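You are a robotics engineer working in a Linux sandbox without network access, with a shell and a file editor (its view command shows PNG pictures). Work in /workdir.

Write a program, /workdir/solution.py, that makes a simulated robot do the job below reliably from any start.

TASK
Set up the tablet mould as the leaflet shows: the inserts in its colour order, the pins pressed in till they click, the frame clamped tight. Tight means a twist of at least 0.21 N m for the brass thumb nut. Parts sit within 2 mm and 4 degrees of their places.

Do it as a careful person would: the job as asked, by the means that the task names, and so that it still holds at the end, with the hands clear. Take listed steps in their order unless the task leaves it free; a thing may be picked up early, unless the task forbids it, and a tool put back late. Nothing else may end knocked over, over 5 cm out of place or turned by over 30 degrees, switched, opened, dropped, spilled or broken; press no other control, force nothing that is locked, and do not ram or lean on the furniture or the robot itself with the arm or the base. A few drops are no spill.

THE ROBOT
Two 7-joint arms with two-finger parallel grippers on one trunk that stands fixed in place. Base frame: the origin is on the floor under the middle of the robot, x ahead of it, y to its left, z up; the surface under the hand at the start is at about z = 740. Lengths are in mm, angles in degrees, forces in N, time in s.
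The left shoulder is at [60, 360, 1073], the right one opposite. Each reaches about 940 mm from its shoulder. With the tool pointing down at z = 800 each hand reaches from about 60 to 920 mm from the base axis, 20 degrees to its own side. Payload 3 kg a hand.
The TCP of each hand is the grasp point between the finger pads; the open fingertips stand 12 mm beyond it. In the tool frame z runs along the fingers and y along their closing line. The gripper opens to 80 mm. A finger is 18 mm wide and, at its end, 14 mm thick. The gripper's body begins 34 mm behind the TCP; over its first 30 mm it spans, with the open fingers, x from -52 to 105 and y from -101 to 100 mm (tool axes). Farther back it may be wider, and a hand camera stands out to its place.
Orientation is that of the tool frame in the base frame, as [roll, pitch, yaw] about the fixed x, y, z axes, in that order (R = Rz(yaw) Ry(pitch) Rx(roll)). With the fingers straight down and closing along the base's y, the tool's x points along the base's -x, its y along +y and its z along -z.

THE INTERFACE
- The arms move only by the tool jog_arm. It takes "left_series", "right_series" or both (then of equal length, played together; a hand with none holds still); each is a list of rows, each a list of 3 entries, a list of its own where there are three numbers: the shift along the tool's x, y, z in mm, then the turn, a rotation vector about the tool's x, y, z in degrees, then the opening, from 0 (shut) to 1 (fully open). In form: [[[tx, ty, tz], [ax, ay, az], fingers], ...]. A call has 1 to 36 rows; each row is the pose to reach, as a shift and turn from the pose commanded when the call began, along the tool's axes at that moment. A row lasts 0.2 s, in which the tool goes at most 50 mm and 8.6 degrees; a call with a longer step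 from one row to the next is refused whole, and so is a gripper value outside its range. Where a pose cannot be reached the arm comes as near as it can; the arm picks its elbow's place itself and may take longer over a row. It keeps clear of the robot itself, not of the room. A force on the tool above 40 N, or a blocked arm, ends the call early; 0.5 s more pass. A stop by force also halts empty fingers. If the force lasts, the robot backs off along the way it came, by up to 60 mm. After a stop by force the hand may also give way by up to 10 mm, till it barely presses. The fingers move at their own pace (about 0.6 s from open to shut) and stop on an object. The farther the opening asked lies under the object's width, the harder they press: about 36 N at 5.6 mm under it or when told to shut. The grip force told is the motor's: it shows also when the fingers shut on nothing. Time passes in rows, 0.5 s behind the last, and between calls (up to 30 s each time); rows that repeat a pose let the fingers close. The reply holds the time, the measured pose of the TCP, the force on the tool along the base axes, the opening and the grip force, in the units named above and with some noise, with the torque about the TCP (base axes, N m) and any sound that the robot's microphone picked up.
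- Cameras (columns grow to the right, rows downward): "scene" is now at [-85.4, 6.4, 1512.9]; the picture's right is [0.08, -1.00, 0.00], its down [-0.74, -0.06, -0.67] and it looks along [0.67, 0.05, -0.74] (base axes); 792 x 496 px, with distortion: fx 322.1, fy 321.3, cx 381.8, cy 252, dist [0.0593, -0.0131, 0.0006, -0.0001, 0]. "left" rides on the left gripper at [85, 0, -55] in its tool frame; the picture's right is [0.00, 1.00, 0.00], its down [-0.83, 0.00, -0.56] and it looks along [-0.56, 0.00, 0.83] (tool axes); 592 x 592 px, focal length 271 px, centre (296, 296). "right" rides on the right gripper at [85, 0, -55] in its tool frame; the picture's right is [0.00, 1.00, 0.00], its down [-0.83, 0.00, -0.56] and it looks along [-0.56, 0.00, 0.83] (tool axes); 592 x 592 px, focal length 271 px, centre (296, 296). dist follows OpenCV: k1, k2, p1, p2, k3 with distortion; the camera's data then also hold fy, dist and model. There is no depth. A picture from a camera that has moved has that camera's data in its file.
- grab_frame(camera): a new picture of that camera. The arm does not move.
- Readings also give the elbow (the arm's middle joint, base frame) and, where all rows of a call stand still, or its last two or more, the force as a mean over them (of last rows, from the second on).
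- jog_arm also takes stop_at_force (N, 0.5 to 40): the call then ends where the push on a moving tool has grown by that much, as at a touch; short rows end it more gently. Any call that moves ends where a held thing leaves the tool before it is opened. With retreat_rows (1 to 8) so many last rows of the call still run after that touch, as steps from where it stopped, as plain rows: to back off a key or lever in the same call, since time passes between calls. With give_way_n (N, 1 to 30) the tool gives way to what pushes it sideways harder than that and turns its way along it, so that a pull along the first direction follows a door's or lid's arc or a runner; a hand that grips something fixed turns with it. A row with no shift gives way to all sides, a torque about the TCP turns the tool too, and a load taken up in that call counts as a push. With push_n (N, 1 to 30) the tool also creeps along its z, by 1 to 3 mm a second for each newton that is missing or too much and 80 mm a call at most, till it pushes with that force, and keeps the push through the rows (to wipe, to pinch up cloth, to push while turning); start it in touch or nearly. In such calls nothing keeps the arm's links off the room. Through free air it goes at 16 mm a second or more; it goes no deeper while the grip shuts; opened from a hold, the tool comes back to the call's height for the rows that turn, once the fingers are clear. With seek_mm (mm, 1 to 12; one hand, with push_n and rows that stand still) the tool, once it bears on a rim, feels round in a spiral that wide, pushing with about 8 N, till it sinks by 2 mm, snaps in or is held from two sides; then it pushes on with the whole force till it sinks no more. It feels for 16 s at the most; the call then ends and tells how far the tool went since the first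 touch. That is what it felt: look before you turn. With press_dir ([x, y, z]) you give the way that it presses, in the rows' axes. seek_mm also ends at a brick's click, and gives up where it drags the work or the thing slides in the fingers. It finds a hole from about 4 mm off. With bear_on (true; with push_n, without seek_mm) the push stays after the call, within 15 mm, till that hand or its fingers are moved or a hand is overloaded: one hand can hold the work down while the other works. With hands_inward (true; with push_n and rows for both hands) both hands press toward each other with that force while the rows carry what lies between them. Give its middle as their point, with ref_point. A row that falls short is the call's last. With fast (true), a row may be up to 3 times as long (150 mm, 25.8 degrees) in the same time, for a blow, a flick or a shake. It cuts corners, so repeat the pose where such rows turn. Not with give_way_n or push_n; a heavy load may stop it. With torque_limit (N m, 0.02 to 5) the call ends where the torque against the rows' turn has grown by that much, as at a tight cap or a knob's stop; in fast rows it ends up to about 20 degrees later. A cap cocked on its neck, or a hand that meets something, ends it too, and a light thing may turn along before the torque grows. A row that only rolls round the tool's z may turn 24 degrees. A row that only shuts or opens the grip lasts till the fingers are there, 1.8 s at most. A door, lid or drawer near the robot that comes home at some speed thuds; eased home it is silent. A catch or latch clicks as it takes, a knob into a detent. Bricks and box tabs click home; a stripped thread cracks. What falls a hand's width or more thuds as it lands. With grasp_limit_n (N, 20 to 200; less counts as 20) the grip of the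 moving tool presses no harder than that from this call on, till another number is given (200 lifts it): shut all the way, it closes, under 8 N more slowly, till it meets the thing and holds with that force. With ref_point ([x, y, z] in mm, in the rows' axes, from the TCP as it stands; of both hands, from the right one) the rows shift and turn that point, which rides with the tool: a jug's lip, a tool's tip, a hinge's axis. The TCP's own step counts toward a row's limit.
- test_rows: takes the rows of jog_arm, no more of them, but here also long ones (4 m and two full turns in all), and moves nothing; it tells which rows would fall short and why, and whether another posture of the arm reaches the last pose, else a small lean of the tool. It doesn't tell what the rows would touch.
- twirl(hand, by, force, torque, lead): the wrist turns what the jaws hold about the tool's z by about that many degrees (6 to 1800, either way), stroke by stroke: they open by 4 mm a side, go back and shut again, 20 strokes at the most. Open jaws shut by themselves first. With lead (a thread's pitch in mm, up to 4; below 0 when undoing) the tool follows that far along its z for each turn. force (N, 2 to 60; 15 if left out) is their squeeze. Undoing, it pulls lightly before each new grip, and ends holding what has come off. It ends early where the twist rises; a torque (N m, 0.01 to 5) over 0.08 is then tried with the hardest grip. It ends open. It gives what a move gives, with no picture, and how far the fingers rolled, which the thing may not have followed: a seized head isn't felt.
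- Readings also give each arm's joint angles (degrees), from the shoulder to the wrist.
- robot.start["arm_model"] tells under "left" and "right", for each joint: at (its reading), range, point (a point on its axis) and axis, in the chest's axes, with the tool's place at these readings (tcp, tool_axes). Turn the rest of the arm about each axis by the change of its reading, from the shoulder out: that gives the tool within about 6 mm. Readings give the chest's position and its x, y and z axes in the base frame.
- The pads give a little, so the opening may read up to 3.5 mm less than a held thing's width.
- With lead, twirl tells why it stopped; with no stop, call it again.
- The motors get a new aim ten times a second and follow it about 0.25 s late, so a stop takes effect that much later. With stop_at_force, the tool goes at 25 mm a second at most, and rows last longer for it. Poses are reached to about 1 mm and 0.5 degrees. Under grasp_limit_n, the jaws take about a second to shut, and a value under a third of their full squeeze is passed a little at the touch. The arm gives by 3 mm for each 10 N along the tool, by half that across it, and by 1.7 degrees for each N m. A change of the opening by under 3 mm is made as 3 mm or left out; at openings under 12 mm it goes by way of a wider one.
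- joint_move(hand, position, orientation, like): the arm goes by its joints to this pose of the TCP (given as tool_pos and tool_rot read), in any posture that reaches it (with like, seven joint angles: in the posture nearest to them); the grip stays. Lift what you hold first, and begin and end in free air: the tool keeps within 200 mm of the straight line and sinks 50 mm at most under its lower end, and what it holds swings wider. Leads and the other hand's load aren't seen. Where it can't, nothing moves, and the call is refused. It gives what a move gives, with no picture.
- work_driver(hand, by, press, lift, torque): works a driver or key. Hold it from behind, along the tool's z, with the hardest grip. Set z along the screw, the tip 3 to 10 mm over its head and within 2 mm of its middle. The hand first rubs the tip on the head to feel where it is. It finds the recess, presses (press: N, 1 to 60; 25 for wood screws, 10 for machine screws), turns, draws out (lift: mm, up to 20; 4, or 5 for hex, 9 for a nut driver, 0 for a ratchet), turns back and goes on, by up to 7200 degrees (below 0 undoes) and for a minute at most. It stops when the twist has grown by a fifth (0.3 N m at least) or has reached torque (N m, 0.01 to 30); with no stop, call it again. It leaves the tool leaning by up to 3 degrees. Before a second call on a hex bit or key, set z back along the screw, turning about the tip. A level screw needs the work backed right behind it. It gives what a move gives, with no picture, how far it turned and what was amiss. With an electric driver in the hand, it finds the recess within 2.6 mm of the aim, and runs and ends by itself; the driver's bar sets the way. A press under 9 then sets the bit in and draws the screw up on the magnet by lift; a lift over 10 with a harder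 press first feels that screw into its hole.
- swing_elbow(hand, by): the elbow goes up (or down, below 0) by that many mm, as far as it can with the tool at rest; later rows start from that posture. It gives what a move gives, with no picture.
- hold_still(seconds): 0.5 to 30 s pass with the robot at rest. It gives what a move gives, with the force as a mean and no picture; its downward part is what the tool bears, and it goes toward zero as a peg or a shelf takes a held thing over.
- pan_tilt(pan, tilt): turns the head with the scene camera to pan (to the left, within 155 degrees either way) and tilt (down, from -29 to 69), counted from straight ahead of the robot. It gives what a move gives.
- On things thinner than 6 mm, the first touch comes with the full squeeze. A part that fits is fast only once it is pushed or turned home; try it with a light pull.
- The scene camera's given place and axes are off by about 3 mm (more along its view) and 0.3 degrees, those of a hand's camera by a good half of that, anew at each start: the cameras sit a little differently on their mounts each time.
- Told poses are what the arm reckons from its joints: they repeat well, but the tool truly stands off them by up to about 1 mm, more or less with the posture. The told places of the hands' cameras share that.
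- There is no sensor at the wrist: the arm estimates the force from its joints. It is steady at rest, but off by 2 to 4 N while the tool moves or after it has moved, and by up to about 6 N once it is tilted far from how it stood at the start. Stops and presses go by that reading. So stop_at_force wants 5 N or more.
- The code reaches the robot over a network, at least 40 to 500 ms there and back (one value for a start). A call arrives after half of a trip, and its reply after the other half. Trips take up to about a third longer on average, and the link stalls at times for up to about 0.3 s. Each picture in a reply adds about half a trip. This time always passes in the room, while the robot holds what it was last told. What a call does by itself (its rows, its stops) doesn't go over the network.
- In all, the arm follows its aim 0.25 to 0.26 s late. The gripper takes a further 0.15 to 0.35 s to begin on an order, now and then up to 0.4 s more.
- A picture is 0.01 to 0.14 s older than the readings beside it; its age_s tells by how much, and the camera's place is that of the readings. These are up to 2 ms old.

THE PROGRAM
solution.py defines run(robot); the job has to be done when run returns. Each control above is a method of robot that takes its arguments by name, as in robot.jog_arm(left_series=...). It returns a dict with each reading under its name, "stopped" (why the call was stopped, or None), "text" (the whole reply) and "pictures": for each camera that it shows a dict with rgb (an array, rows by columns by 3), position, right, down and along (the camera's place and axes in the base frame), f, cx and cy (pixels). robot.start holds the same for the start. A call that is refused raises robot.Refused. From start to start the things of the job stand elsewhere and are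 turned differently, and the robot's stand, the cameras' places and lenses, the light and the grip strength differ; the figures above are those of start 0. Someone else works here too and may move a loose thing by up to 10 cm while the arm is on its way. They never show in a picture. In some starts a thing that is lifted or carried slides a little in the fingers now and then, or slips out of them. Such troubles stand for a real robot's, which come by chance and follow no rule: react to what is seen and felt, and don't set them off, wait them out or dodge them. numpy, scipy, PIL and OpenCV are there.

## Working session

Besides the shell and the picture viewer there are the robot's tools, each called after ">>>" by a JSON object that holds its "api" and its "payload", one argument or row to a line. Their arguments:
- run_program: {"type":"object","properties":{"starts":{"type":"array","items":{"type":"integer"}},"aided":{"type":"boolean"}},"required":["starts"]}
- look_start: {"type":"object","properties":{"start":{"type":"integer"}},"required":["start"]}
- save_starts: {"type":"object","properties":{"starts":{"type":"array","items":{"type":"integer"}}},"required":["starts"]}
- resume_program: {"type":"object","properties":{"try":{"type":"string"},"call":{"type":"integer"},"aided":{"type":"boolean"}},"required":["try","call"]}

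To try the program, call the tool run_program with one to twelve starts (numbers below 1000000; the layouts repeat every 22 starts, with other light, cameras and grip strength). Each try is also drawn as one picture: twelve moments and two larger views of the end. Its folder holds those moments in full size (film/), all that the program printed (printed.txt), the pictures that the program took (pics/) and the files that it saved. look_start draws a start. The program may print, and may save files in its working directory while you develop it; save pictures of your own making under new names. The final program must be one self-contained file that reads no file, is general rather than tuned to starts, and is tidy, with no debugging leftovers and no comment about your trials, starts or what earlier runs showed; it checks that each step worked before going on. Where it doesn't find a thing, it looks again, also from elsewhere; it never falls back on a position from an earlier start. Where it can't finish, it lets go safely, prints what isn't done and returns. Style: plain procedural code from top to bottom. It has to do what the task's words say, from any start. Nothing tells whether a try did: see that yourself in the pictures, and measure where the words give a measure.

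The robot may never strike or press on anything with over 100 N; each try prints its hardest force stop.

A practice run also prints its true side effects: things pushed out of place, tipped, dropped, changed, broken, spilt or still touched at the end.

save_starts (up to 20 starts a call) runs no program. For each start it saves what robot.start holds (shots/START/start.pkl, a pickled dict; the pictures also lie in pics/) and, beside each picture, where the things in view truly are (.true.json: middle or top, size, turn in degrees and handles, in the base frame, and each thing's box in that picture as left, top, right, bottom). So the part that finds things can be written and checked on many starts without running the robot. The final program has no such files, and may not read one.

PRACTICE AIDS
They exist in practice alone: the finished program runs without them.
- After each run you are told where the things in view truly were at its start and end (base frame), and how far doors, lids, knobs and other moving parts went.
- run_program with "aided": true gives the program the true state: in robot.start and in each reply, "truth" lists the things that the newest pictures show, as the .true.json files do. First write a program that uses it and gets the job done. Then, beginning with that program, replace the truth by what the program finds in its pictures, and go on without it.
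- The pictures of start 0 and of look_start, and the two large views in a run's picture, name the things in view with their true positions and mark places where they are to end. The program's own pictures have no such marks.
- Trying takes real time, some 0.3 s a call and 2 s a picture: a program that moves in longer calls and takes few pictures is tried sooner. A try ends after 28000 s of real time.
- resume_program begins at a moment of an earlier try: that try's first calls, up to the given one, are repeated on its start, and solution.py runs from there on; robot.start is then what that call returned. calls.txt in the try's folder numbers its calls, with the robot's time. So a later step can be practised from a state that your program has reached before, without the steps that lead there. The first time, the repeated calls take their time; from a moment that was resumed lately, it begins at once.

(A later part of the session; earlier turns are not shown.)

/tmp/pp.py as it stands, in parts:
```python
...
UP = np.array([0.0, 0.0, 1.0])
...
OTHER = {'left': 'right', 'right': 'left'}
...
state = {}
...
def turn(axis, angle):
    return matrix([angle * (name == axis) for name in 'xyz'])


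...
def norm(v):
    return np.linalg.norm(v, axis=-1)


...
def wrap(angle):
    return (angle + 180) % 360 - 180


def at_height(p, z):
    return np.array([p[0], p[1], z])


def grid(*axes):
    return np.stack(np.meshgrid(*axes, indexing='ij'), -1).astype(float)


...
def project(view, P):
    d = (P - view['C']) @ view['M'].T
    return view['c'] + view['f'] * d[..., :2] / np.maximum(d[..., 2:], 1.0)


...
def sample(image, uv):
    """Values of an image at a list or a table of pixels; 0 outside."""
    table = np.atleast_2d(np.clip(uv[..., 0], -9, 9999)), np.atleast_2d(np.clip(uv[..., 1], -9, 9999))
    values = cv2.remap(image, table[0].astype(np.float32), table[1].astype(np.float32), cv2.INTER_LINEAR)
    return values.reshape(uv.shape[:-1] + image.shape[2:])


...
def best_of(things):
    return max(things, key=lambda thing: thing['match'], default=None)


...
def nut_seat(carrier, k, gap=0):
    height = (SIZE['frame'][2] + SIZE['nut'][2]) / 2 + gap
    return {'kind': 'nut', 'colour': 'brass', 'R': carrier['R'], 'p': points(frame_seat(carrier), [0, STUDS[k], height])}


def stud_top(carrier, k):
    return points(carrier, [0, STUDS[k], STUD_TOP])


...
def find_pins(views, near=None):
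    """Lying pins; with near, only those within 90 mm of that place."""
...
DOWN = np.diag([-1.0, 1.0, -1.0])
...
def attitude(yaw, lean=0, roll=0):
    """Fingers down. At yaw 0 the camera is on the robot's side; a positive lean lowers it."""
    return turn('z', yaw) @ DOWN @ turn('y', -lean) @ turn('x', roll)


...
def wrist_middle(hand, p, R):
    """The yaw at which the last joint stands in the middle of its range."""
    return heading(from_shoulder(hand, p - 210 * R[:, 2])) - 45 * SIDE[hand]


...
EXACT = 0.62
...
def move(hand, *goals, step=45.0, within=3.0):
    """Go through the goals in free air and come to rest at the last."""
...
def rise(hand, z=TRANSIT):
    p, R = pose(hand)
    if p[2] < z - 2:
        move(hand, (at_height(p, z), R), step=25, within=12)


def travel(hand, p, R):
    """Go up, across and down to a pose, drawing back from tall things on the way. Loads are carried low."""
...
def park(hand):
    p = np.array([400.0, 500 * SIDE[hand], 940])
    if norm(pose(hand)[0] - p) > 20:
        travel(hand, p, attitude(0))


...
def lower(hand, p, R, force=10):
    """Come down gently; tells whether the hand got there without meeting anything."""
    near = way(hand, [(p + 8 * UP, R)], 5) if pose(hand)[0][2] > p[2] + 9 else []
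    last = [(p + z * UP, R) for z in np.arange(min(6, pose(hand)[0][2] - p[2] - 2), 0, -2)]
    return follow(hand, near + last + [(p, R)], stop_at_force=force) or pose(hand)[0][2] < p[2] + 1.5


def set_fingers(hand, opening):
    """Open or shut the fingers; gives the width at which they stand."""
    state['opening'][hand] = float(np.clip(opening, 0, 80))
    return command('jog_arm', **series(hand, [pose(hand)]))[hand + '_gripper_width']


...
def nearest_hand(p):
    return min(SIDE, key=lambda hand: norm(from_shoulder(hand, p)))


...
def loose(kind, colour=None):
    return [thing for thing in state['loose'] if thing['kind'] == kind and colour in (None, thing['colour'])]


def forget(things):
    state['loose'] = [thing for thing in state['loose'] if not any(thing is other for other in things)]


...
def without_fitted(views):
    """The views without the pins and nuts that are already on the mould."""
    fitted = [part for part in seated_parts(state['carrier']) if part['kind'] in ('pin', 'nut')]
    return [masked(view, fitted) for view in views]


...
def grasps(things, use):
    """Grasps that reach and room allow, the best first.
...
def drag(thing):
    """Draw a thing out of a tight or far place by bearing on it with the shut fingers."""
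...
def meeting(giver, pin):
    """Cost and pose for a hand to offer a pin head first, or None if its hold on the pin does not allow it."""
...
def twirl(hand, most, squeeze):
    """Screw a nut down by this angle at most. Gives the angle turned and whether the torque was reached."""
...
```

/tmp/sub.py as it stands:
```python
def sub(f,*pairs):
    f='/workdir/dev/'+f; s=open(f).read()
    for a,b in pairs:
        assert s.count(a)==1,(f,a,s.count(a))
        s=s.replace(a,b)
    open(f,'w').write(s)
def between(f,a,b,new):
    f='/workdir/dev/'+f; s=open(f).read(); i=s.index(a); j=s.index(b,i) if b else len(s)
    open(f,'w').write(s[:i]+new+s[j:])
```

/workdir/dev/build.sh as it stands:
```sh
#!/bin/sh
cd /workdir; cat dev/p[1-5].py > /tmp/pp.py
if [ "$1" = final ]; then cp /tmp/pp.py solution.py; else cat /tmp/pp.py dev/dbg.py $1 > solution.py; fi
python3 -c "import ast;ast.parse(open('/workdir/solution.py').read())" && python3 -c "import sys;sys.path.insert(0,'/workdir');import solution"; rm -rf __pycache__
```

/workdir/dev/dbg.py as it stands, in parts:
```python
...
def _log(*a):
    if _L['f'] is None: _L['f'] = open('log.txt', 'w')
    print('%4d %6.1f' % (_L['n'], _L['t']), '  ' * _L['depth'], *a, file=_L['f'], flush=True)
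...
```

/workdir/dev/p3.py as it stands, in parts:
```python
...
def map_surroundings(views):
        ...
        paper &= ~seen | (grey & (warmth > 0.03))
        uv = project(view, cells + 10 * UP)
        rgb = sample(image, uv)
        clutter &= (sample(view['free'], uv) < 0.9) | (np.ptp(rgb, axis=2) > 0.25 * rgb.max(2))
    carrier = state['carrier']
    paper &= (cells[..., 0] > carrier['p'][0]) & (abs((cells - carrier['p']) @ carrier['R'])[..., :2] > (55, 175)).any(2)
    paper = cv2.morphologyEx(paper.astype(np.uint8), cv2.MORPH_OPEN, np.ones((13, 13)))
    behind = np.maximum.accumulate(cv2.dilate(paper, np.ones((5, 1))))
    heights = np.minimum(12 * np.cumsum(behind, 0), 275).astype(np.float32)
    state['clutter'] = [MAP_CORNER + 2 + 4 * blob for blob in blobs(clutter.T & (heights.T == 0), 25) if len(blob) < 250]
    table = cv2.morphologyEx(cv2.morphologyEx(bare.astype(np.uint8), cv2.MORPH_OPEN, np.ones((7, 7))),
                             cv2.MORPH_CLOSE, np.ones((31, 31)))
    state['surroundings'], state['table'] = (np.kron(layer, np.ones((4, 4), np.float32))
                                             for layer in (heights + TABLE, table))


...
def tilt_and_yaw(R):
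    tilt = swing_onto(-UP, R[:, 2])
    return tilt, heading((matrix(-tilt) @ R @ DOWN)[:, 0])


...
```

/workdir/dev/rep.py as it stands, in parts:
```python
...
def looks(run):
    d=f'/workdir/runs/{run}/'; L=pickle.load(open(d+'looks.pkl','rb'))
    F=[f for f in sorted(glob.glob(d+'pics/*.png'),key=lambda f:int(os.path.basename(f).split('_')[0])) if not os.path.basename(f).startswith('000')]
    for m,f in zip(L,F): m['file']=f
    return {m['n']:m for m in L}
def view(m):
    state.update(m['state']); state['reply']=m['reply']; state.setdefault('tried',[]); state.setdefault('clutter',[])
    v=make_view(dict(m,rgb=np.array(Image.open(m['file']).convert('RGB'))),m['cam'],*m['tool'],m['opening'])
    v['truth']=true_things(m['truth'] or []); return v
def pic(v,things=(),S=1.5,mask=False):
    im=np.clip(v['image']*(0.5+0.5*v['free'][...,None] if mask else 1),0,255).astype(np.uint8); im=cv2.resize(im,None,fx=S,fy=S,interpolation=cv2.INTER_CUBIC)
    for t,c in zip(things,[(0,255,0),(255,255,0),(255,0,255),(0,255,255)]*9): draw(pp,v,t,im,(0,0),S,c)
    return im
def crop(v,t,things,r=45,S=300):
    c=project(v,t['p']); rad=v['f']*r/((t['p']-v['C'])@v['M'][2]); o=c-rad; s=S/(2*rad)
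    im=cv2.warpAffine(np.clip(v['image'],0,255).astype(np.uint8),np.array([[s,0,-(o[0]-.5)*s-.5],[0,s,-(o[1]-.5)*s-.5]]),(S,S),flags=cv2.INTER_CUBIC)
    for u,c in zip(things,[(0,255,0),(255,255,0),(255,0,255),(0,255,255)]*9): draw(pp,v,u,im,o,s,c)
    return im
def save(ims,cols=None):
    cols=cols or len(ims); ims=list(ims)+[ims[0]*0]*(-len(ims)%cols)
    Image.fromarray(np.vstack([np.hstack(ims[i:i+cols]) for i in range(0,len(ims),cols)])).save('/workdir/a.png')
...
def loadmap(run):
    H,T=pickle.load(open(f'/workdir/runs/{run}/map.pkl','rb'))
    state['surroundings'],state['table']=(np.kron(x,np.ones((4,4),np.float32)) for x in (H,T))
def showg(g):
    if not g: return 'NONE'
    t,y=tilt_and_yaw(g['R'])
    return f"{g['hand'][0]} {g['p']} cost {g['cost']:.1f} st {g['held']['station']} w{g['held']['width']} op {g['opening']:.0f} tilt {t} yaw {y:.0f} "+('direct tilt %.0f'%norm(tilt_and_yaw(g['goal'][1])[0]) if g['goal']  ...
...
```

```bash
cd /workdir; cat dev/p2.py
```

```text
# ---------------------------------------------------------------- finding things

SURE = {'carrier': 0.55, 'frame': 0.55, 'block': 0.5, 'insert': 0.42, 'nut': 0.5, 'pin': 0.64}


def sure(thing):
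    return thing is not None and thing['match'] > SURE[thing['kind']]


def spots(view, colour, share, z):
    """Patches of a colour: their pixels, their place at height z and their apparent area in mm2."""
    found = []
    for blob in blobs(coloured(view, colour, share)):
        middle = blob.mean(0)
        ray, p = rays(view, middle), on_plane(view, middle, z)
        if ray[2] < -0.25 * norm(ray) and 330 < p[0] < 1080 and abs(p[1]) < 640:
            found.append((blob, p, len(blob) * (norm(p - view['C']) / view['f']) ** 2 / norm(ray) ** 3))
    return found


def blob_hue(view, blob):
    r, g, b = sample(view['image'], blob).mean(0)
    return heading([r - (g + b) / 2, 0.866 * (g - b)])


def distinct(things, spacing, place=lambda thing: thing['p']):
    """The best matches among those that stand for the same thing."""
    kept = []
    for thing in sorted(things, key=lambda thing: -thing['match']):
        if all(norm(place(thing) - place(other)) > spacing for other in kept):
            kept.append(thing)
    return kept


def is_at(thing, view, blob):
    """Whether a well fitted thing explains a patch."""
    return thing['match'] > 0.8 and norm(on_plane(view, blob.mean(0), thing['p'][2]) - thing['p']) < 12


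def view_first(view, views):
    return [view] + [other for other in views if other is not view]


def find_large(thing, views):
    """The carrier, the frame or the pin block, anywhere around the place given."""
    found = []
    for view in views:
        for place in scan(thing, view, np.arange(-90, 90, 3) + heading(thing['R'][:, 0])):
            found.append(fit(place, [view]))
    if thing['kind'] == 'carrier' and not thing['filled']:
        found += [dict(place, R=place['R'] @ turn('z', 180)) for place in found]
    found = [dict(place, match=match(place, views)) for place in found]
    return fit(best_of(found), views, reaches=(5, 3, 2, 2))


def find_frame(near, views):
    """The frame, flat on the table or, if that is clearly better, on top of something."""
    flat = find_large(lying('frame', near, 0), views)
    if flat['match'] > 0.72:
        return flat
    starts = [find_large(dict(flat, p=at_height(near, TABLE + z)), views) for z in (20, 37, 60)]
    raised = best_of(fit(start, views, (8, 8, 15, 10, 10, 8), (8, 8, 6, 6, 4, 3, 2, 2)) for start in starts)
    return raised if raised['match'] > flat['match'] + 0.1 else flat


# How a part may have come to lie, and the headings to try.
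RESTS = {'insert': [(turn(axis, angle), range(0, 180, 30)) for axis, angle in (('x', 0), ('x', 90), ('y', 90))],
         'nut': [(turn('x', 0), [0]), (turn('x', 180), [0]), (turn('y', 90), range(0, 360, 30))]}


def come_to_rest(kind, colour, pixel, views):
    """Fit a part seen at a pixel of the first view: on the table or, if that is clearly better, on top of something."""
    found = []
    for rise in (0, 11, 22, 33, 44):
        for rest, yaws in RESTS[kind][:2 if rise and kind == 'nut' else 1 if rise else 3]:
            p = on_plane(views[0], pixel, lying(kind, (0, 0), 0, colour, rest)['p'][2] + rise)
            starts = [dict(lying(kind, p, yaw, colour, rest), p=p) for yaw in yaws]
            start = best_of(fit(start, views[:1], reaches=(10, 6, 4, 2)) for start in starts)
            if not rise:
                found.append((0.04 * (abs(rest[2, 2]) < 0.5), fit(start, views, reaches=(4, 3, 2))))
            tilt = 12 if kind == 'insert' else 3
            free = fit(start, views, (8, 8, 8, tilt, tilt, tilt), (8, 6, 6, 4, 3, 2))
            if abs(free['R'][2]).max() < 0.998 or solid(free)[:, 2].min() > TABLE + 6:
                found.append((0.1, free))
        if max(thing['match'] - doubt for doubt, thing in found) > 0.8:
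            break
    return max(found, key=lambda pair: pair[1]['match'] - pair[0])[1]


def find_inserts(views, colour):
    found = []
    for view in views:
        for blob, p, area in spots(view, colour, 0.5, TABLE + 12):
            if 900 < area < 9000 and not any(is_at(insert, view, blob) for insert in found):
                found.append(come_to_rest('insert', colour, blob.mean(0), view_first(view, views)))
    return distinct(found, 40)


def cavity_lead(insert, views):
    """Positive if the insert's cavity shows on its +z face, negative if that is its plain back."""
    face = grid(np.arange(-31, 32, 2), np.arange(-20, 21, 2)).reshape(-1, 2)
    face = face[norm(abs(face) - [HOLE, 0]) > 7]
    lead = 0.0
    for view in views:
        eye = view['C'] - insert['p']
        facing = eye @ insert['R'][:, 2] / norm(eye)
        uv = project(view, points(insert, level(face, 9 * np.sign(facing))))
        light = sample(channel(view, 'light'), uv)[sample(view['free'], uv) > 0.9]
        if abs(facing) > 0.25 and len(light) > len(face) / 2:
            dim, usual, bright = np.percentile(light, (5, 50, 90))
            lead += facing * (min((bright - dim) / max(usual, 1), 0.8) - 0.4)
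    return lead


def right_way(insert, views):
    """The insert with its axes as its cavity and its pin hole show them."""
    insert = dict(insert, R=insert['R'] @ turn('x', 180 * (cavity_lead(insert, views) < 0)))
    return dict(insert, R=insert['R'] @ turn('z', 180 * (hole_lead(insert, views) < 0)))


def hole_lead(insert, views):
    """Positive if the insert's pin hole shows at its +x end, negative if at the other."""
    depth = {HOLE: [0], -HOLE: [0]}
    for view, x in itertools.product(views, depth):
        inside, around = (project(view, points(insert, level(loop, z)))
                          for loop, z in ((ring(1.2, 6, x), -7), (ring(6.5, 12, x), -5)))
        if sample(view['free'], around).min() > 0.9:
            tint = channel(view, insert['colour'])
            depth[x].append(1 - sample(tint, inside).mean() / max(np.percentile(sample(tint, around), 30), 1))
    return max(depth[HOLE]) - max(depth[-HOLE])


def find_nuts(views):
    found = []
    for view in views:
        for blob, p, area in spots(view, 'brass', 0.7, TABLE + 11):
            if 150 < area < 1500 and blob_hue(view, blob) > 35.5 and not any(is_at(nut, view, blob) for nut in found):
                found.append(come_to_rest('nut', 'brass', blob.mean(0), view_first(view, views)))
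    return distinct(found, 20)


def pin_at(head, yaw, slope):
    R = turn('z', yaw) @ turn('y', -slope)
    return {'kind': 'pin', 'colour': 'red', 'R': R, 'p': head + 19 * R[:, 0]}


def head_of(pin):
    return points(pin, [-19, 0, 0])


def head_rays(view):
    """Lines of sight to the red pin heads; a patch large enough for two gives three."""
    found = []
    for blob, p, area in spots(view, 'red', 0.55, TABLE + 8):
        if 50 < area < 750 and blob_hue(view, blob) > 3:
            middle = blob.mean(0)
            found.append(middle)
            if area > 330:
                along = (blob - middle) @ np.linalg.svd(blob - middle, full_matrices=False)[2][0]
                found += [blob[along > 0].mean(0), blob[along <= 0].mean(0)]
    return [ray / norm(ray) for ray in (rays(view, uv) for uv in found)]


def find_pins(views, near=None):
    """Lying pins; with near, only those within 90 mm of that place."""
    sights = [(view['C'], ray) for view in views for ray in head_rays(view)]
    heads = []
    for (c1, d1), (c2, d2) in itertools.combinations(sights, 2):
        if norm(c1 - c2) > 20 and norm(np.cross(d1, d2)) > 0.15:
            t = np.linalg.lstsq(np.column_stack([d1, -d2]), c2 - c1, rcond=None)[0]
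            a, b = c1 + t[0] * d1, c2 + t[1] * d2
            if norm(a - b) < 3 + 0.008 * t.max() and TABLE + 1 < (a + b)[2] / 2 < TABLE + 45:
                heads.append((a + b) / 2)
    heads += [c + d * (TABLE + 8 - c[2]) / d[2] for c, d in sights]
    found, tried = [], []
    for head in heads:
        if any(norm(head - other) < 6 for other in tried) or (near is not None and norm(head - near) > 90):
            continue
        tried.append(head)
        for slopes in ((-6.5, 9), (25, 45, -25, -45)):
            starts = [pin_at(head, yaw, slope) for yaw in range(0, 360, 8) for slope in slopes]
            starts = [pin for pin in starts if points(pin, [PIN_TIP, 0, 0])[2] > TABLE - 5]
            starts = sorted(starts, key=lambda pin: -match(pin, views))[:4]
            pin = best_of(fit(pin, views, (5, 5, 5, 1, 8, 20), (4, 3, 2, 2)) for pin in starts)
            found += [pin] if pin else []
            if pin and not 0.35 < pin['match'] < 0.75:
                break
    return distinct(found, 11, head_of)


def read_order(view, carrier):
    """The colours from left to right in the leaflet's pictures of the filled mould."""
    marks = []
    for colour in COLOURS:
        for blob in blobs(coloured(view, colour, 0.42), 12):
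            ray = rays(view, blob.mean(0))
            p = view['C'] + ray * (carrier['p'][0] + 150 - view['C'][0]) / max(ray[0], 0.01)
            if p[2] > TABLE + 5 and abs(p[1] - carrier['p'][1]) < 300 and len(blob) < 2500:
                marks.append((colour, blob.mean(0), len(blob), p[1]))
    votes = {}
    for row in itertools.product(*([mark for mark in marks if mark[0] == colour] for colour in COLOURS)):
        row = sorted(row, key=lambda mark: -mark[3])
        steps, sizes = np.diff([mark[1] for mark in row], axis=0), np.array([mark[2] for mark in row])
        pitch = norm(steps.mean(0))
        if (norm(steps - steps.mean(0)).max() < 0.25 * pitch and pitch < 3 * np.sqrt(sizes.mean())
                and sizes.max() < 2.5 * sizes.min()):
            order = tuple(mark[0] for mark in row)
            votes[order] = votes.get(order, 0) + sizes.sum()
    return max(votes, key=votes.get, default=None)
```

```bash
cd /workdir; cat > /tmp/v2.py <<'E'
exec(open('/workdir/dev/rep.py').read())
for run in ('021_start4','021_start1','021_start7'):
    L=looks(run); ns=[n for n in L if 'read_leaflet' in L[n]['callers']][:2]; vs=[view(L[n]) for n in ns]
    lf=[u for n in L for u in (L[n]['truth'] or []) if 'leaflet' in u['name']]
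    lf={u['name']:u for u in lf}; print(run,lf)
    u=[u for u in lf.values() if 'tablet' in u['name']][0]
    S=turn('z',u['yaw']+90); c=np.array(u['centre'],float)
    best=[]
    for x0 in range(-106,-80,2):
      for ang in range(50,80,1):
        g=grid(np.arange(-150,150,3),np.arange(30,200,3)).reshape(-1,2)
        P=np.column_stack([x0+g[:,1]*np.cos(np.radians(ang)),g[:,0],g[:,1]*np.sin(np.radians(ang))])@S.T+at_height(c,740)
        a=[sample(v['image'],project(v,P)).mean(1) for v in vs]; ok=np.all([sample(v['free'],project(v,P))>0.9 for v in vs],0)
        best.append((np.corrcoef(a[0][ok],a[1][ok])[0,1],x0,ang,ok.sum()))
    print(sorted(best)[-3:])
save([pic(v,S=1) for v in vs])
E
python3 /tmp/v2.py
```

```text
021_start4 {'tablet mould leaflet': {'name': 'tablet mould leaflet', 'centre': [999.0, 46.0, 873.0], 'size': [420.0, 193.0, 265.0], 'yaw': -94.0, 'tilt': 0, 'foot_top_z': [740.0, 1005.0]}}
[(np.float64(0.9844789430333771), -100, 60, np.int64(5020)), (np.float64(0.9845578639678065), -98, 61, np.int64(5011)), (np.float64(0.9847411191107698), -102, 60, np.int64(5019))]
021_start1 {'tablet mould leaflet': {'name': 'tablet mould leaflet', 'centre': [829.0, 68.0, 873.0], 'size': [420.0, 193.0, 265.0], 'yaw': -90.0, 'tilt': 0, 'foot_top_z': [740.0, 1005.0]}}
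[(np.float64(0.9777868590821166), -102, 59, np.int64(4849)), (np.float64(0.9779306263271461), -102, 58, np.int64(4867)), (np.float64(0.9782678616926075), -104, 58, np.int64(4860))]
021_start7 {'tablet mould leaflet': {'name': 'tablet mould leaflet', 'centre': [1054.0, 114.0, 873.0], 'size': [420.0, 193.0, 265.0], 'yaw': -101.0, 'tilt': 0, 'foot_top_z': [740.0, 1005.0]}}
[(np.float64(0.9884487703708161), -100, 58, np.int64(4828)), (np.float64(0.9885889501475547), -98, 59, np.int64(4812)), (np.float64(0.9885948351260354), -96, 60, np.int64(4796))]
```

View /workdir/a.png

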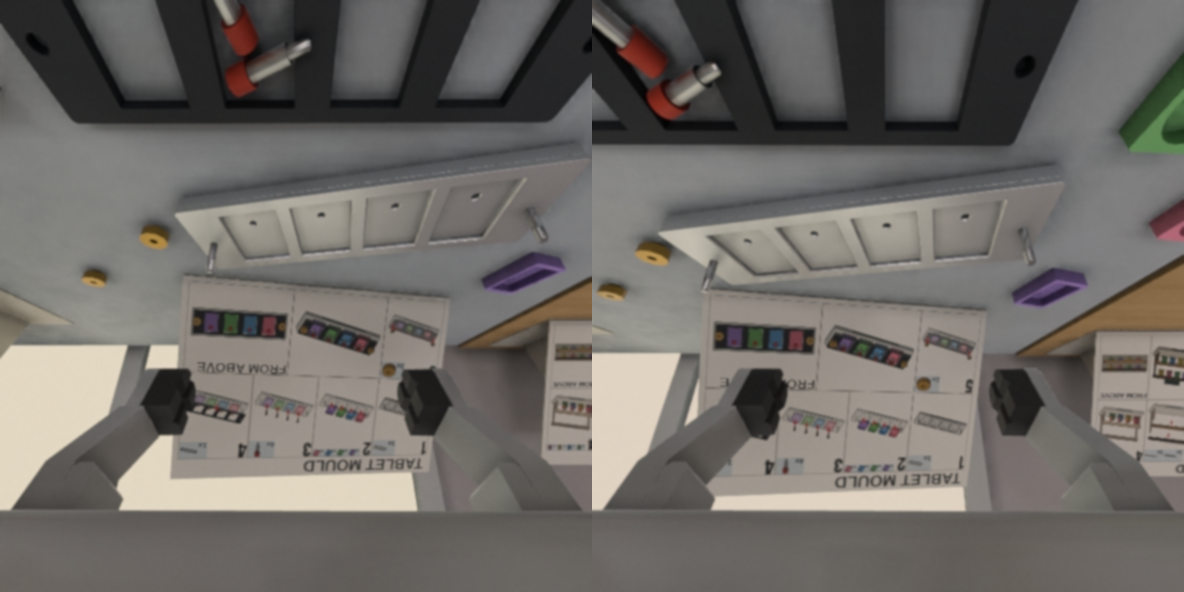

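```bash
cd /workdir; python3 -c "
from PIL import Image
im=Image.open('runs/021_start7/film.png'); print(im.size); w,h=im.size
im.crop((0,int(h*0.55),w,h)).save('a.png')"; ls runs/021_start7/film; grep -A12 -E "^7|start 7" all.txt | head -30
```

```text
(1280, 1000)
00_0s.png
01_55s.png
02_109s.png
03_154s.png
04_220s.png
05_305s.png
06_382s.png
07_527s.png
08_724s.png
09_947s.png
10_1163s.png
11_1331s.png
```

View /workdir/a.png

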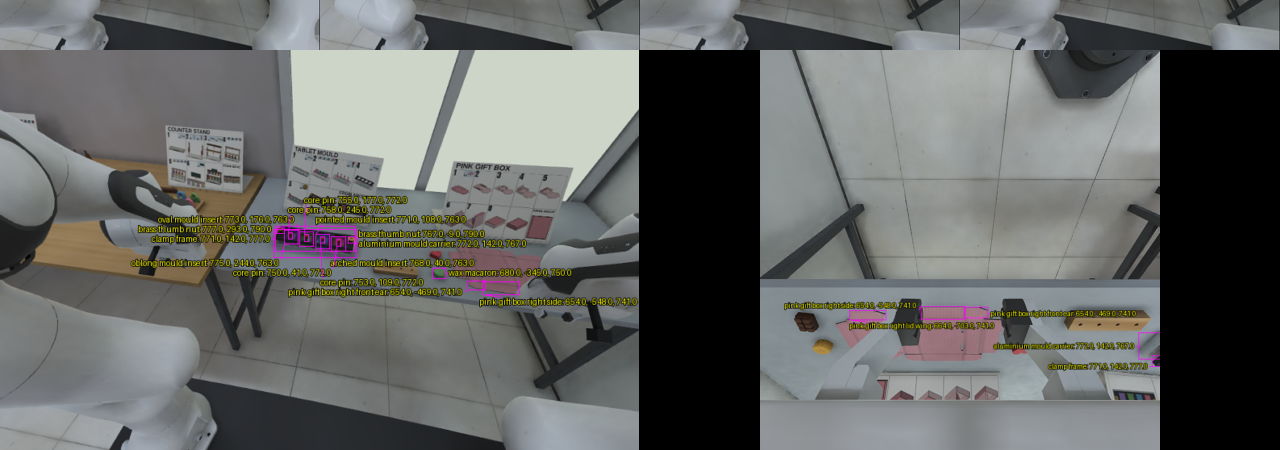

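```bash
cd /workdir; python3 - <<'E'
exec(open('/tmp/sub.py').read())
sub('p3.py',("np.minimum(12 * np.cumsum(behind, 0), 275)","np.minimum(8 * np.cumsum(behind, 0), 275)"))
E
cat > /tmp/v.py <<'E'
exec(open('/workdir/dev/rep.py').read())
L=looks('021_start4'); ns=[n for n in L if 349<n<=356]; vs=[view(L[n]) for n in ns]; loadmap('021_start4')
state['surroundings']=np.where(state['surroundings']<1010,740+(state['surroundings']-740)*2/3,1015).astype(np.float32)
pin=best_of(find_pins(without_fitted(vs),np.array([851,-53,746]))); forget(loose('pin')); state['loose'].append(pin)
t=time.time();print(*[showg(g) for g in itertools.islice(grasps([pin],lambda h,held:meeting(h,held)),5)],time.time()-t,sep='\n')
pp.park=lambda h:None; pp.in_reach=lambda h,*g:print(h,g[1][0],g[2][0],tilt_and_yaw(g[1][1])) or 1/0
try: drag(pin)
except ZeroDivisionError: print(time.time()-t)
E
python3 /tmp/v.py
```

```text
r [853.6 -47.3 758.2] cost 52.4 st (7, 0, 0) w9 op 42 tilt [ 11.6 -25.5   0. ] yaw -155 RELAY
r [852.1 -49.9 758.2] cost 53.4 st (4, 0, 0) w9 op 42 tilt [ 11.6 -25.5   0. ] yaw -155 RELAY
r [853.6 -47.3 757.2] cost 54.0 st (7, 0, 0) w9 op 36 tilt [ 11.6 -25.5   0. ] yaw -155 RELAY
r [853.5 -47.1 758.2] cost 55.6 st (7, 0, 0) w9 op 50 tilt [  6.1 -27.3   0. ] yaw -167 RELAY
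r [852.1 -49.7 758.2] cost 56.6 st (4, 0, 0) w9 op 50 tilt [  6.1 -27.3   0. ] yaw -167 RELAY
2.1134941577911377
right [850.5 -53.1 766.9] [ 806.2 -131.4  766.9] (array([ -0., -28.,   0.]), np.float64(180.0))
2.1879875659942627
```

```bash
cd /workdir; cat > /tmp/x3.py <<'E'

_fh = free_hands
def _torque_test():
    carrier = state['carrier']
    for k in range(2):
        hand = nearest_hand(stud_top(carrier, k)); park(OTHER[hand]); state['opening'][hand] = 44
        home = nut_seat(carrier, k)['p']; R = attitude(wrist_middle(hand, home, DOWN))
        rob = state['robot'].r
        def yaw():
            r = rob.grab_frame(camera=hand)
            return [u['yaw'] for u in r['truth'] if 'thumb nut' in u['name'] and norm(np.array(u['centre']) - home) < 14] + [u['yaw'] for u in r['truth'] if 'clamp' in u['name']]
        travel(hand, home + 28 * UP, R); move(hand, (home + 28 * UP, R), within=EXACT); lower(hand, home + 8 * UP, R)
        y = yaw(); _log('TORQUE start', k, y)
        for by, t in [(60, t) for t in (0.4, 0.5, 0.65, 0.9)] * k + [(-30, t) for t in (0.1, 0.15, 0.2, 0.25, 0.3, 0.4, 0.5)]:
            r = state['reply'] = rob.twirl(hand=hand, by=by, torque=t, force=40); z = yaw()
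            _log('TORQUE', k, by, t, z, r.get('fingers rolled'), r.get('strokes'), r.get('heard'), (r['stopped'] or '')[:70])
            if by < 0 and y and z and abs(wrap(z[0] - y[0])) > 15: break
            y = z
        state['opening'][hand] = 44; set_fingers(hand, 44); rise(hand)
def free_hands():
    _fh()
    if len(state['carrier']['nuts']) == 2 and _sys._getframe(1).f_code.co_name == 'run': _torque_test()
E
dev/build.sh /tmp/x3.py
```

```text
(no output)
```

>>> {"api": "run_program", "payload": {
  "starts": [4,5,9,18],
  "aided": true
}}

```text
start 4: the program ran to its end; ended at 1247 s after 538 calls; force stops 0; side effects: none; picture: runs/022_start4/film.png
truly, at the start (base frame, mm): aluminium mould carrier middle [730.0, 71.0, 767.0], turned -87.0 degrees; arched mould insert middle [901.0, 367.0, 749.0], turned 32.0 degrees; pointed mould insert middle [624.0, 406.0, 749.0], turned 0.0 degrees; oval mould insert middle [594.0, 304.0, 749.0], turned 70.0 degrees; oblong mould insert middle [784.0, 346.0, 749.0], turned 28.0 degrees; clamp frame middle [605.0, 45.0, 745.0], turned -90.0 degrees; core pin middle [553.0, -123.0, 746.0], turned -162.0 degrees; core pin middle [851.0, -53.0, 746.0], turned 58.0 degrees; core pin middle [731.0, -262.0, 746.0], turned 55.0 degrees; core pin middle [554.0, -247.0, 746.0], turned -112.0 degrees; brass thumb nut middle [723.0, -196.0, 748.0], turned 45.0 degrees; brass thumb nut middle [850.0, -294.0, 748.0], turned -28.0 degrees; pin block middle [620.0, -235.0, 750.0], turned -90.0 degrees; wax macaron middle [630.0, -395.0, 750.0], turned -90.0 degrees; wax heart middle [731.0, -400.0, 749.0], turned -78.0 degrees
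truly, at the end (base frame, mm): aluminium mould carrier middle [729.0, 70.0, 767.0], turned -87.0 degrees; arched mould insert middle [724.0, 172.0, 763.0], turned -87.0 degrees; pointed mould insert middle [727.0, 104.0, 763.0], turned -87.0 degrees; oval mould insert middle [731.0, 36.0, 763.0], turned -87.0 degrees; oblong mould insert middle [734.0, -32.0, 763.0], turned -87.0 degrees; clamp frame middle [729.0, 71.0, 777.0], turned -87.0 degrees; core pin middle [752.0, -31.0, 772.0], turned 7.0 degrees; core pin middle [749.0, 37.0, 772.0], turned -17.0 degrees; core pin middle [745.0, 105.0, 772.0], turned -119.0 degrees; core pin middle [742.0, 173.0, 772.0], turned -52.0 degrees; brass thumb nut middle [721.0, 221.0, 790.0], turned 137.0 degrees; brass thumb nut middle [737.0, -81.0, 790.0], turned -86.0 degrees; pink gift box right front ear middle [604.0, -518.0, 741.0], turned to -0.0 degrees (shut 90.0, open 0.0); pink gift box right side middle [604.0, -598.0, 741.0], turned to 0.0 degrees (shut 90.0, open 0.0); wax macaron middle [630.0, -395.0, 750.0], turned -90.0 degrees; pink gift box right back ear middle [604.0, -676.0, 741.0], turned to 0.0 degrees (shut 90.0, open 0.0)
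truly, parts that move: pink gift box right front ear turns from 90 (shut) to 0 (open) degrees: -0 at the start, -0 to -0 on the way, -0 at the end; pink gift box inner wall turns from 90 (shut) to 0 (open) degrees: 0 at the start, 0 to 0 on the way, 0 at the end; pink gift box right side turns from 90 (shut) to 0 (open) degrees: 0 at the start, 0 to 0 on the way, 0 at the end; pink gift box right back ear turns from 90 (shut) to 0 (open) degrees: 0 at the start, 0 to 0 on the way, 0 at the end; pink gift box wall top turns from 90 (shut) to 0 (open) degrees: -0 at the start, -0 to -0 on the way, -0 at the end; pink gift box left front ear turns from 90 (shut) to 0 (open) degrees: -0 at the start, -0 to -0 on the way, -0 at the end
The mould is set up: pink, blue, green, purple
t 1246.9 calls 510 pics 99

start 5: the program ran to its end; ended at 1386 s after 636 calls; force stops 0; side effects: none; picture: runs/022_start5/film.png
truly, at the start (base frame, mm): aluminium mould carrier middle [690.0, 95.0, 767.0], turned -90.0 degrees; arched mould insert middle [716.0, 368.0, 749.0], turned -55.0 degrees; pointed mould insert middle [555.0, 341.0, 749.0], turned 51.0 degrees; oval mould insert middle [603.0, 462.0, 749.0], turned -99.0 degrees; oblong mould insert middle [823.0, 403.0, 749.0], turned 142.0 degrees; clamp frame middle [565.0, 95.0, 745.0], turned -90.0 degrees; core pin middle [612.0, -129.0, 746.0], turned -42.0 degrees; core pin middle [627.0, -200.0, 746.0], turned -123.0 degrees; core pin middle [601.0, -108.0, 746.0], turned -160.0 degrees; core pin middle [696.0, -147.0, 746.0], turned 135.0 degrees; brass thumb nut middle [837.0, -224.0, 748.0], turned 117.0 degrees; brass thumb nut middle [708.0, -231.0, 748.0], turned -58.0 degrees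; pin block middle [570.0, -185.0, 750.0], turned -90.0 degrees; wax macaron middle [580.0, -345.0, 750.0], turned -90.0 degrees; wax heart middle [681.0, -350.0, 749.0], turned -78.0 degrees; pink gift box inner wall middle [650.0, -424.0, 741.0], turned to 0.0 degrees (shut 90.0, open 0.0)
truly, at the end (base frame, mm): aluminium mould carrier middle [688.0, 94.0, 767.0], turned -90.0 degrees; arched mould insert middle [687.0, 196.0, 763.0], turned -90.0 degrees; pointed mould insert middle [688.0, 128.0, 763.0], turned -90.0 degrees; oval mould insert middle [688.0, 60.0, 763.0], turned -90.0 degrees; oblong mould insert middle [688.0, -8.0, 763.0], turned -90.0 degrees; clamp frame middle [687.0, 94.0, 777.0], turned -90.0 degrees; core pin middle [706.0, 60.0, 772.0], turned 72.0 degrees; core pin middle [705.0, 128.0, 772.0], turned -46.0 degrees; core pin middle [706.0, -8.0, 772.0], turned 59.0 degrees; core pin middle [705.0, 196.0, 772.0], turned -39.0 degrees; brass thumb nut middle [688.0, -57.0, 790.0], turned 62.0 degrees; brass thumb nut middle [687.0, 245.0, 790.0], turned 21.0 degrees; pink gift box right front ear middle [554.0, -468.0, 741.0], turned to -0.0 degrees (shut 90.0, open 0.0); pink gift box right side middle [554.0, -548.0, 741.0], turned to 0.0 degrees (shut 90.0, open 0.0); pink gift box right back ear middle [554.0, -626.0, 741.0], turned to 0.0 degrees (shut 90.0, open 0.0); wax macaron middle [580.0, -345.0, 750.0], turned -90.0 degrees
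truly, parts that move: pink gift box inner wall turns from 90 (shut) to 0 (open) degrees: 0 at the start, 0 to 0 on the way, 0 at the end; pink gift box right front ear turns from 90 (shut) to 0 (open) degrees: -0 at the start, -0 to -0 on the way, -0 at the end; pink gift box wall top turns from 90 (shut) to 0 (open) degrees: -0 at the start, -0 to -0 on the way, -0 at the end; pink gift box right side turns from 90 (shut) to 0 (open) degrees: 0 at the start, 0 to 0 on the way, 0 at the end; pink gift box right back ear turns from 90 (shut) to 0 (open) degrees: 0 at the start, 0 to 0 on the way, 0 at the end; pink gift box left front ear turns from 90 (shut) to 0 (open) degrees: -0 at the start, -0 to -0 on the way, -0 at the end
Trouble: the pink insert has moved
Trouble: the left hand was stopped: stopped in row 4 (left hand): the held thing left the tool; the commanded pose is now the measured one
The mould is set up: pink, blue, green, purple
t 1386.2 calls 604 pics 119

start 9: the program ran to its end; ended at 1297 s after 546 calls; force stops 0; side effects: none; picture: runs/022_start9/film.png
truly, at the start (base frame, mm): aluminium mould carrier middle [799.0, 48.0, 767.0], turned -96.0 degrees; arched mould insert middle [797.0, 319.0, 749.0], turned 79.0 degrees; pointed mould insert middle [624.0, 405.0, 749.0], turned 23.0 degrees; oval mould insert middle [919.0, 275.0, 749.0], turned -103.0 degrees; oblong mould insert middle [664.0, 280.0, 749.0], turned -56.0 degrees; clamp frame middle [665.0, 45.0, 745.0], turned -90.0 degrees; core pin middle [622.0, -310.0, 746.0], turned 123.0 degrees; core pin middle [854.0, -201.0, 746.0], turned -38.0 degrees; core pin middle [746.0, -224.0, 746.0], turned -128.0 degrees; core pin middle [614.0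, -209.0, 746.0], turned -95.0 degrees; brass thumb nut middle [617.0, -395.0, 748.0], turned -140.0 degrees; brass thumb nut middle [757.0, -316.0, 748.0], turned 51.0 degrees; pin block middle [670.0, -235.0, 750.0], turned -90.0 degrees; wax macaron middle [680.0, -395.0, 750.0], turned -90.0 degrees
truly, at the end (base frame, mm): aluminium mould carrier middle [796.0, 48.0, 767.0], turned -96.0 degrees; arched mould insert middle [807.0, 149.0, 763.0], turned -96.0 degrees; pointed mould insert middle [800.0, 82.0, 763.0], turned -96.0 degrees; oval mould insert middle [792.0, 14.0, 763.0], turned -97.0 degrees; oblong mould insert middle [785.0, -54.0, 763.0], turned -97.0 degrees; clamp frame middle [795.0, 48.0, 777.0], turned -96.0 degrees; core pin middle [810.0, 12.0, 772.0], turned -53.0 degrees; core pin middle [803.0, -56.0, 772.0], turned -13.0 degrees; core pin middle [818.0, 79.0, 772.0], turned -55.0 degrees; core pin middle [825.0, 147.0, 772.0], turned -54.0 degrees; brass thumb nut middle [779.0, -102.0, 790.0], turned 111.0 degrees; brass thumb nut middle [812.0, 198.0, 790.0], turned 118.0 degrees; pink gift box right front ear middle [654.0, -519.0, 741.0], turned to -0.0 degrees (shut 90.0, open 0.0); pink gift box right side middle [654.0, -598.0, 741.0], turned to 0.0 degrees (shut 90.0, open 0.0); wax macaron middle [680.0, -395.0, 750.0], turned -90.0 degrees; pink gift box right back ear middle [654.0, -676.0, 741.0], turned to 0.0 degrees (shut 90.0, open 0.0)
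truly, parts that move: pink gift box right front ear turns from 90 (shut) to 0 (open) degrees: -0 at the start, -0 to -0 on the way, -0 at the end; pink gift box right side turns from 90 (shut) to 0 (open) degrees: 0 at the start, 0 to 0 on the way, 0 at the end; pink gift box right back ear turns from 90 (shut) to 0 (open) degrees: 0 at the start, 0 to 0 on the way, 0 at the end; pink gift box inner wall turns from 90 (shut) to 0 (open) degrees: 0 at the start, 0 to 0 on the way, 0 at the end
The mould is set up: pink, blue, green, purple
t 1297.0 calls 516 pics 100

start 18: the program ran to its end; ended at 1290 s after 567 calls; force stops 0; side effects: none; picture: runs/022_start18/film.png
truly, at the start (base frame, mm): aluminium mould carrier middle [778.0, 19.0, 767.0], turned -89.0 degrees; arched mould insert middle [745.0, 292.0, 749.0], turned 169.0 degrees; pointed mould insert middle [684.0, 402.0, 749.0], turned 43.0 degrees; oval mould insert middle [610.0, 281.0, 749.0], turned -85.0 degrees; oblong mould insert middle [885.0, 357.0, 749.0], turned 94.0 degrees; clamp frame middle [632.0, 55.0, 745.0], turned -94.0 degrees; core pin middle [824.0, -223.0, 746.0], turned -83.0 degrees; core pin middle [713.0, -231.0, 746.0], turned -102.0 degrees; core pin middle [687.0, -158.0, 746.0], turned 54.0 degrees; core pin middle [642.0, -51.0, 755.0], turned -81.0 degrees; brass thumb nut middle [536.0, -120.0, 748.0], turned 168.0 degrees; brass thumb nut middle [866.0, -294.0, 748.0], turned 10.0 degrees; pin block middle [620.0, -235.0, 750.0], turned -90.0 degrees; wax macaron middle [630.0, -395.0, 750.0], turned -90.0 degrees; wax heart middle [731.0, -400.0, 749.0], turned -78.0 degrees; pink gift box inner wall middle [700.0, -474.0,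 741.0], turned to 0.0 degrees (shut 90.0, open 0.0)
truly, at the end (base frame, mm): aluminium mould carrier middle [776.0, 19.0, 767.0], turned -90.0 degrees; arched mould insert middle [776.0, 120.0, 763.0], turned -90.0 degrees; pointed mould insert middle [777.0, 53.0, 763.0], turned -90.0 degrees; oval mould insert middle [777.0, -15.0, 763.0], turned -90.0 degrees; oblong mould insert middle [777.0, -83.0, 763.0], turned -90.0 degrees; clamp frame middle [776.0, 18.0, 777.0], turned -90.0 degrees; core pin middle [795.0, -15.0, 772.0], turned -81.0 degrees; core pin middle [794.0, 53.0, 772.0], turned -49.0 degrees; core pin middle [794.0, 121.0, 772.0], turned -71.0 degrees; core pin middle [795.0, -83.0, 772.0], turned 65.0 degrees; brass thumb nut middle [776.0, 170.0, 790.0], turned -79.0 degrees; brass thumb nut middle [777.0, -132.0, 790.0], turned -3.0 degrees; pink gift box right front ear middle [604.0, -518.0, 741.0], turned to -0.0 degrees (shut 90.0, open 0.0); pink gift box right side middle [604.0, -598.0, 741.0], turned to 0.0 degrees (shut 90.0, open 0.0); wax macaron middle [630.0, -395.0, 750.0], turned -90.0 degrees; pink gift box right back ear middle [604.0, -676.0, 741.0], turned to 0.0 degrees (shut 90.0, open 0.0)
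truly, parts that move: pink gift box inner wall turns from 90 (shut) to 0 (open) degrees: 0 at the start, 0 to 0 on the way, 0 at the end; pink gift box right front ear turns from 90 (shut) to 0 (open) degrees: -0 at the start, -0 to -0 on the way, -0 at the end; pink gift box right side turns from 90 (shut) to 0 (open) degrees: 0 at the start, 0 to 0 on the way, 0 at the end; pink gift box right back ear turns from 90 (shut) to 0 (open) degrees: 0 at the start, 0 to 0 on the way, 0 at the end; pink gift box left front ear turns from 90 (shut) to 0 (open) degrees: -0 at the start, -0 to -0 on the way, -0 at the end
Trouble: the brass nut has moved
The mould is set up: pink, blue, green, purple
t 1290.4 calls 539 pics 106
```

```bash
cd /workdir; for s in 4 5 9 18; do echo == $s; grep -h -E "TORQUE" runs/022_start$s/log.txt | cut -c13-170 | sed 's/the twist at the wrist rose to the torque asked for/ROSE/'; done
```

```text
== 4
 TORQUE start 0 [105.0, -87.0]
 TORQUE 0 -30 0.1 [107.0, -87.0] -1.0 2 None ROSE
 TORQUE 0 -30 0.15 [137.0, -87.0] -30.0 1 None 
 TORQUE start 1 [-86.0, -87.0]
 TORQUE 1 60 0.4 [-86.0, -87.0] 60.0 2 None 
 TORQUE 1 60 0.5 [-86.0, -87.0] 60.0 1 None 
 TORQUE 1 60 0.65 [-86.0, -87.0] 60.0 2 None 
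 TORQUE 1 60 0.9 [-87.0, -87.0] 60.0 2 None 
 TORQUE 1 -30 0.1 [-86.0, -87.0] 0.0 2 None ROSE
 TORQUE 1 -30 0.15 [-86.0, -87.0] 0.0 2 None ROSE
 TORQUE 1 -30 0.2 [-86.0, -87.0] 0.0 2 None ROSE
 TORQUE 1 -30 0.25 [-86.0, -87.0] 0.0 2 None ROSE
 TORQUE 1 -30 0.3 [-86.0, -87.0] -1.0 2 None ROSE
 TORQUE 1 -30 0.4 [-86.0, -87.0] -1.0 2 None ROSE
 TORQUE 1 -30 0.5 [-86.0, -87.0] -30.0 1 None 
== 5
 TORQUE start 0 [-15.0, -90.0]
 TORQUE 0 -30 0.1 [-15.0, -90.0] -2.0 2 None ROSE
 TORQUE 0 -30 0.15 [-15.0, -90.0] -2.0 2 None ROSE
 TORQUE 0 -30 0.2 [-8.0, -90.0] -2.0 2 None ROSE
 TORQUE 0 -30 0.25 [21.0, -90.0] -30.0 1 None 
 TORQUE start 1 [61.0, -90.0]
 TORQUE 1 60 0.4 [61.0, -90.0] 60.0 1 None 
 TORQUE 1 60 0.5 [61.0, -90.0] 60.0 1 None 
 TORQUE 1 60 0.65 [61.0, -90.0] 60.0 2 None 
 TORQUE 1 60 0.9 [61.0, -90.0] 60.0 2 None 
 TORQUE 1 -30 0.1 [61.0, -90.0] 0.0 2 None ROSE
 TORQUE 1 -30 0.15 [61.0, -90.0] 0.0 2 None ROSE
 TORQUE 1 -30 0.2 [62.0, -90.0] -1.0 2 None ROSE
 TORQUE 1 -30 0.25 [62.0, -90.0] 0.0 2 None ROSE
 TORQUE 1 -30 0.3 [62.0, -90.0] -30.0 1 None 
 TORQUE 1 -30 0.4 [62.0, -90.0] -30.0 2 None 
 TORQUE 1 -30 0.5 [62.0, -90.0] -30.0 1 None 
== 9
 TORQUE start 0 [76.0, -96.0]
 TORQUE 0 -30 0.1 [81.0, -96.0] 0.0 2 None ROSE
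 TORQUE 0 -30 0.15 [88.0, -96.0] 0.0 2 None ROSE
 TORQUE 0 -30 0.2 [118.0, -96.0] -30.0 1 None 
 TORQUE start 1 [110.0, -96.0]
 TORQUE 1 60 0.4 [110.0, -96.0] 60.0 1 None 
 TORQUE 1 60 0.5 [110.0, -96.0] 60.0 1 None 
 TORQUE 1 60 0.65 [110.0, -96.0] 60.0 2 None 
 TORQUE 1 60 0.9 [110.0, -96.0] 60.0 2 None 
 TORQUE 1 -30 0.1 [110.0, -96.0] 0.0 2 None ROSE
 TORQUE 1 -30 0.15 [110.0, -96.0] -2.0 2 None ROSE
 TORQUE 1 -30 0.2 [110.0, -96.0] -1.0 2 None ROSE
 TORQUE 1 -30 0.25 [110.0, -96.0] -30.0 2 None 
 TORQUE 1 -30 0.3 [111.0, -96.0] -1.0 2 None ROSE
 TORQUE 1 -30 0.4 [111.0, -96.0] -30.0 1 None 
 TORQUE 1 -30 0.5 [111.0, -96.0] -30.0 2 None 
== 18
 TORQUE start 0 [-112.0, -89.0]
 TORQUE 0 -30 0.1 [-109.0, -89.0] -1.0 2 None ROSE
 TORQUE 0 -30 0.15 [-79.0, -89.0] -30.0 2 None 
 TORQUE start 1 [-3.0, -89.0]
 TORQUE 1 60 0.4 [-3.0, -89.0] 1.0 2 None ROSE
 TORQUE 1 60 0.5 [-3.0, -89.0] 60.0 1 None 
 TORQUE 1 60 0.65 [-4.0, -89.0] 60.0 2 None 
 TORQUE 1 60 0.9 [-4.0, -90.0] 60.0 2 None 
 TORQUE 1 -30 0.1 [-4.0, -90.0] 0.0 2 None ROSE
 TORQUE 1 -30 0.15 [-4.0, -90.0] -1.0 2 None ROSE
 TORQUE 1 -30 0.2 [-4.0, -90.0] -1.0 2 None ROSE
 TORQUE 1 -30 0.25 [-4.0, -90.0] -7.0 2 None ROSE
 TORQUE 1 -30 0.3 [-4.0, -90.0] 0.0 2 None ROSE
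 TORQUE 1 -30 0.4 [-3.0, -90.0] -1.0 2 None ROSE
 TORQUE 1 -30 0.5 [-3.0, -90.0] -30.0 1 None 
```

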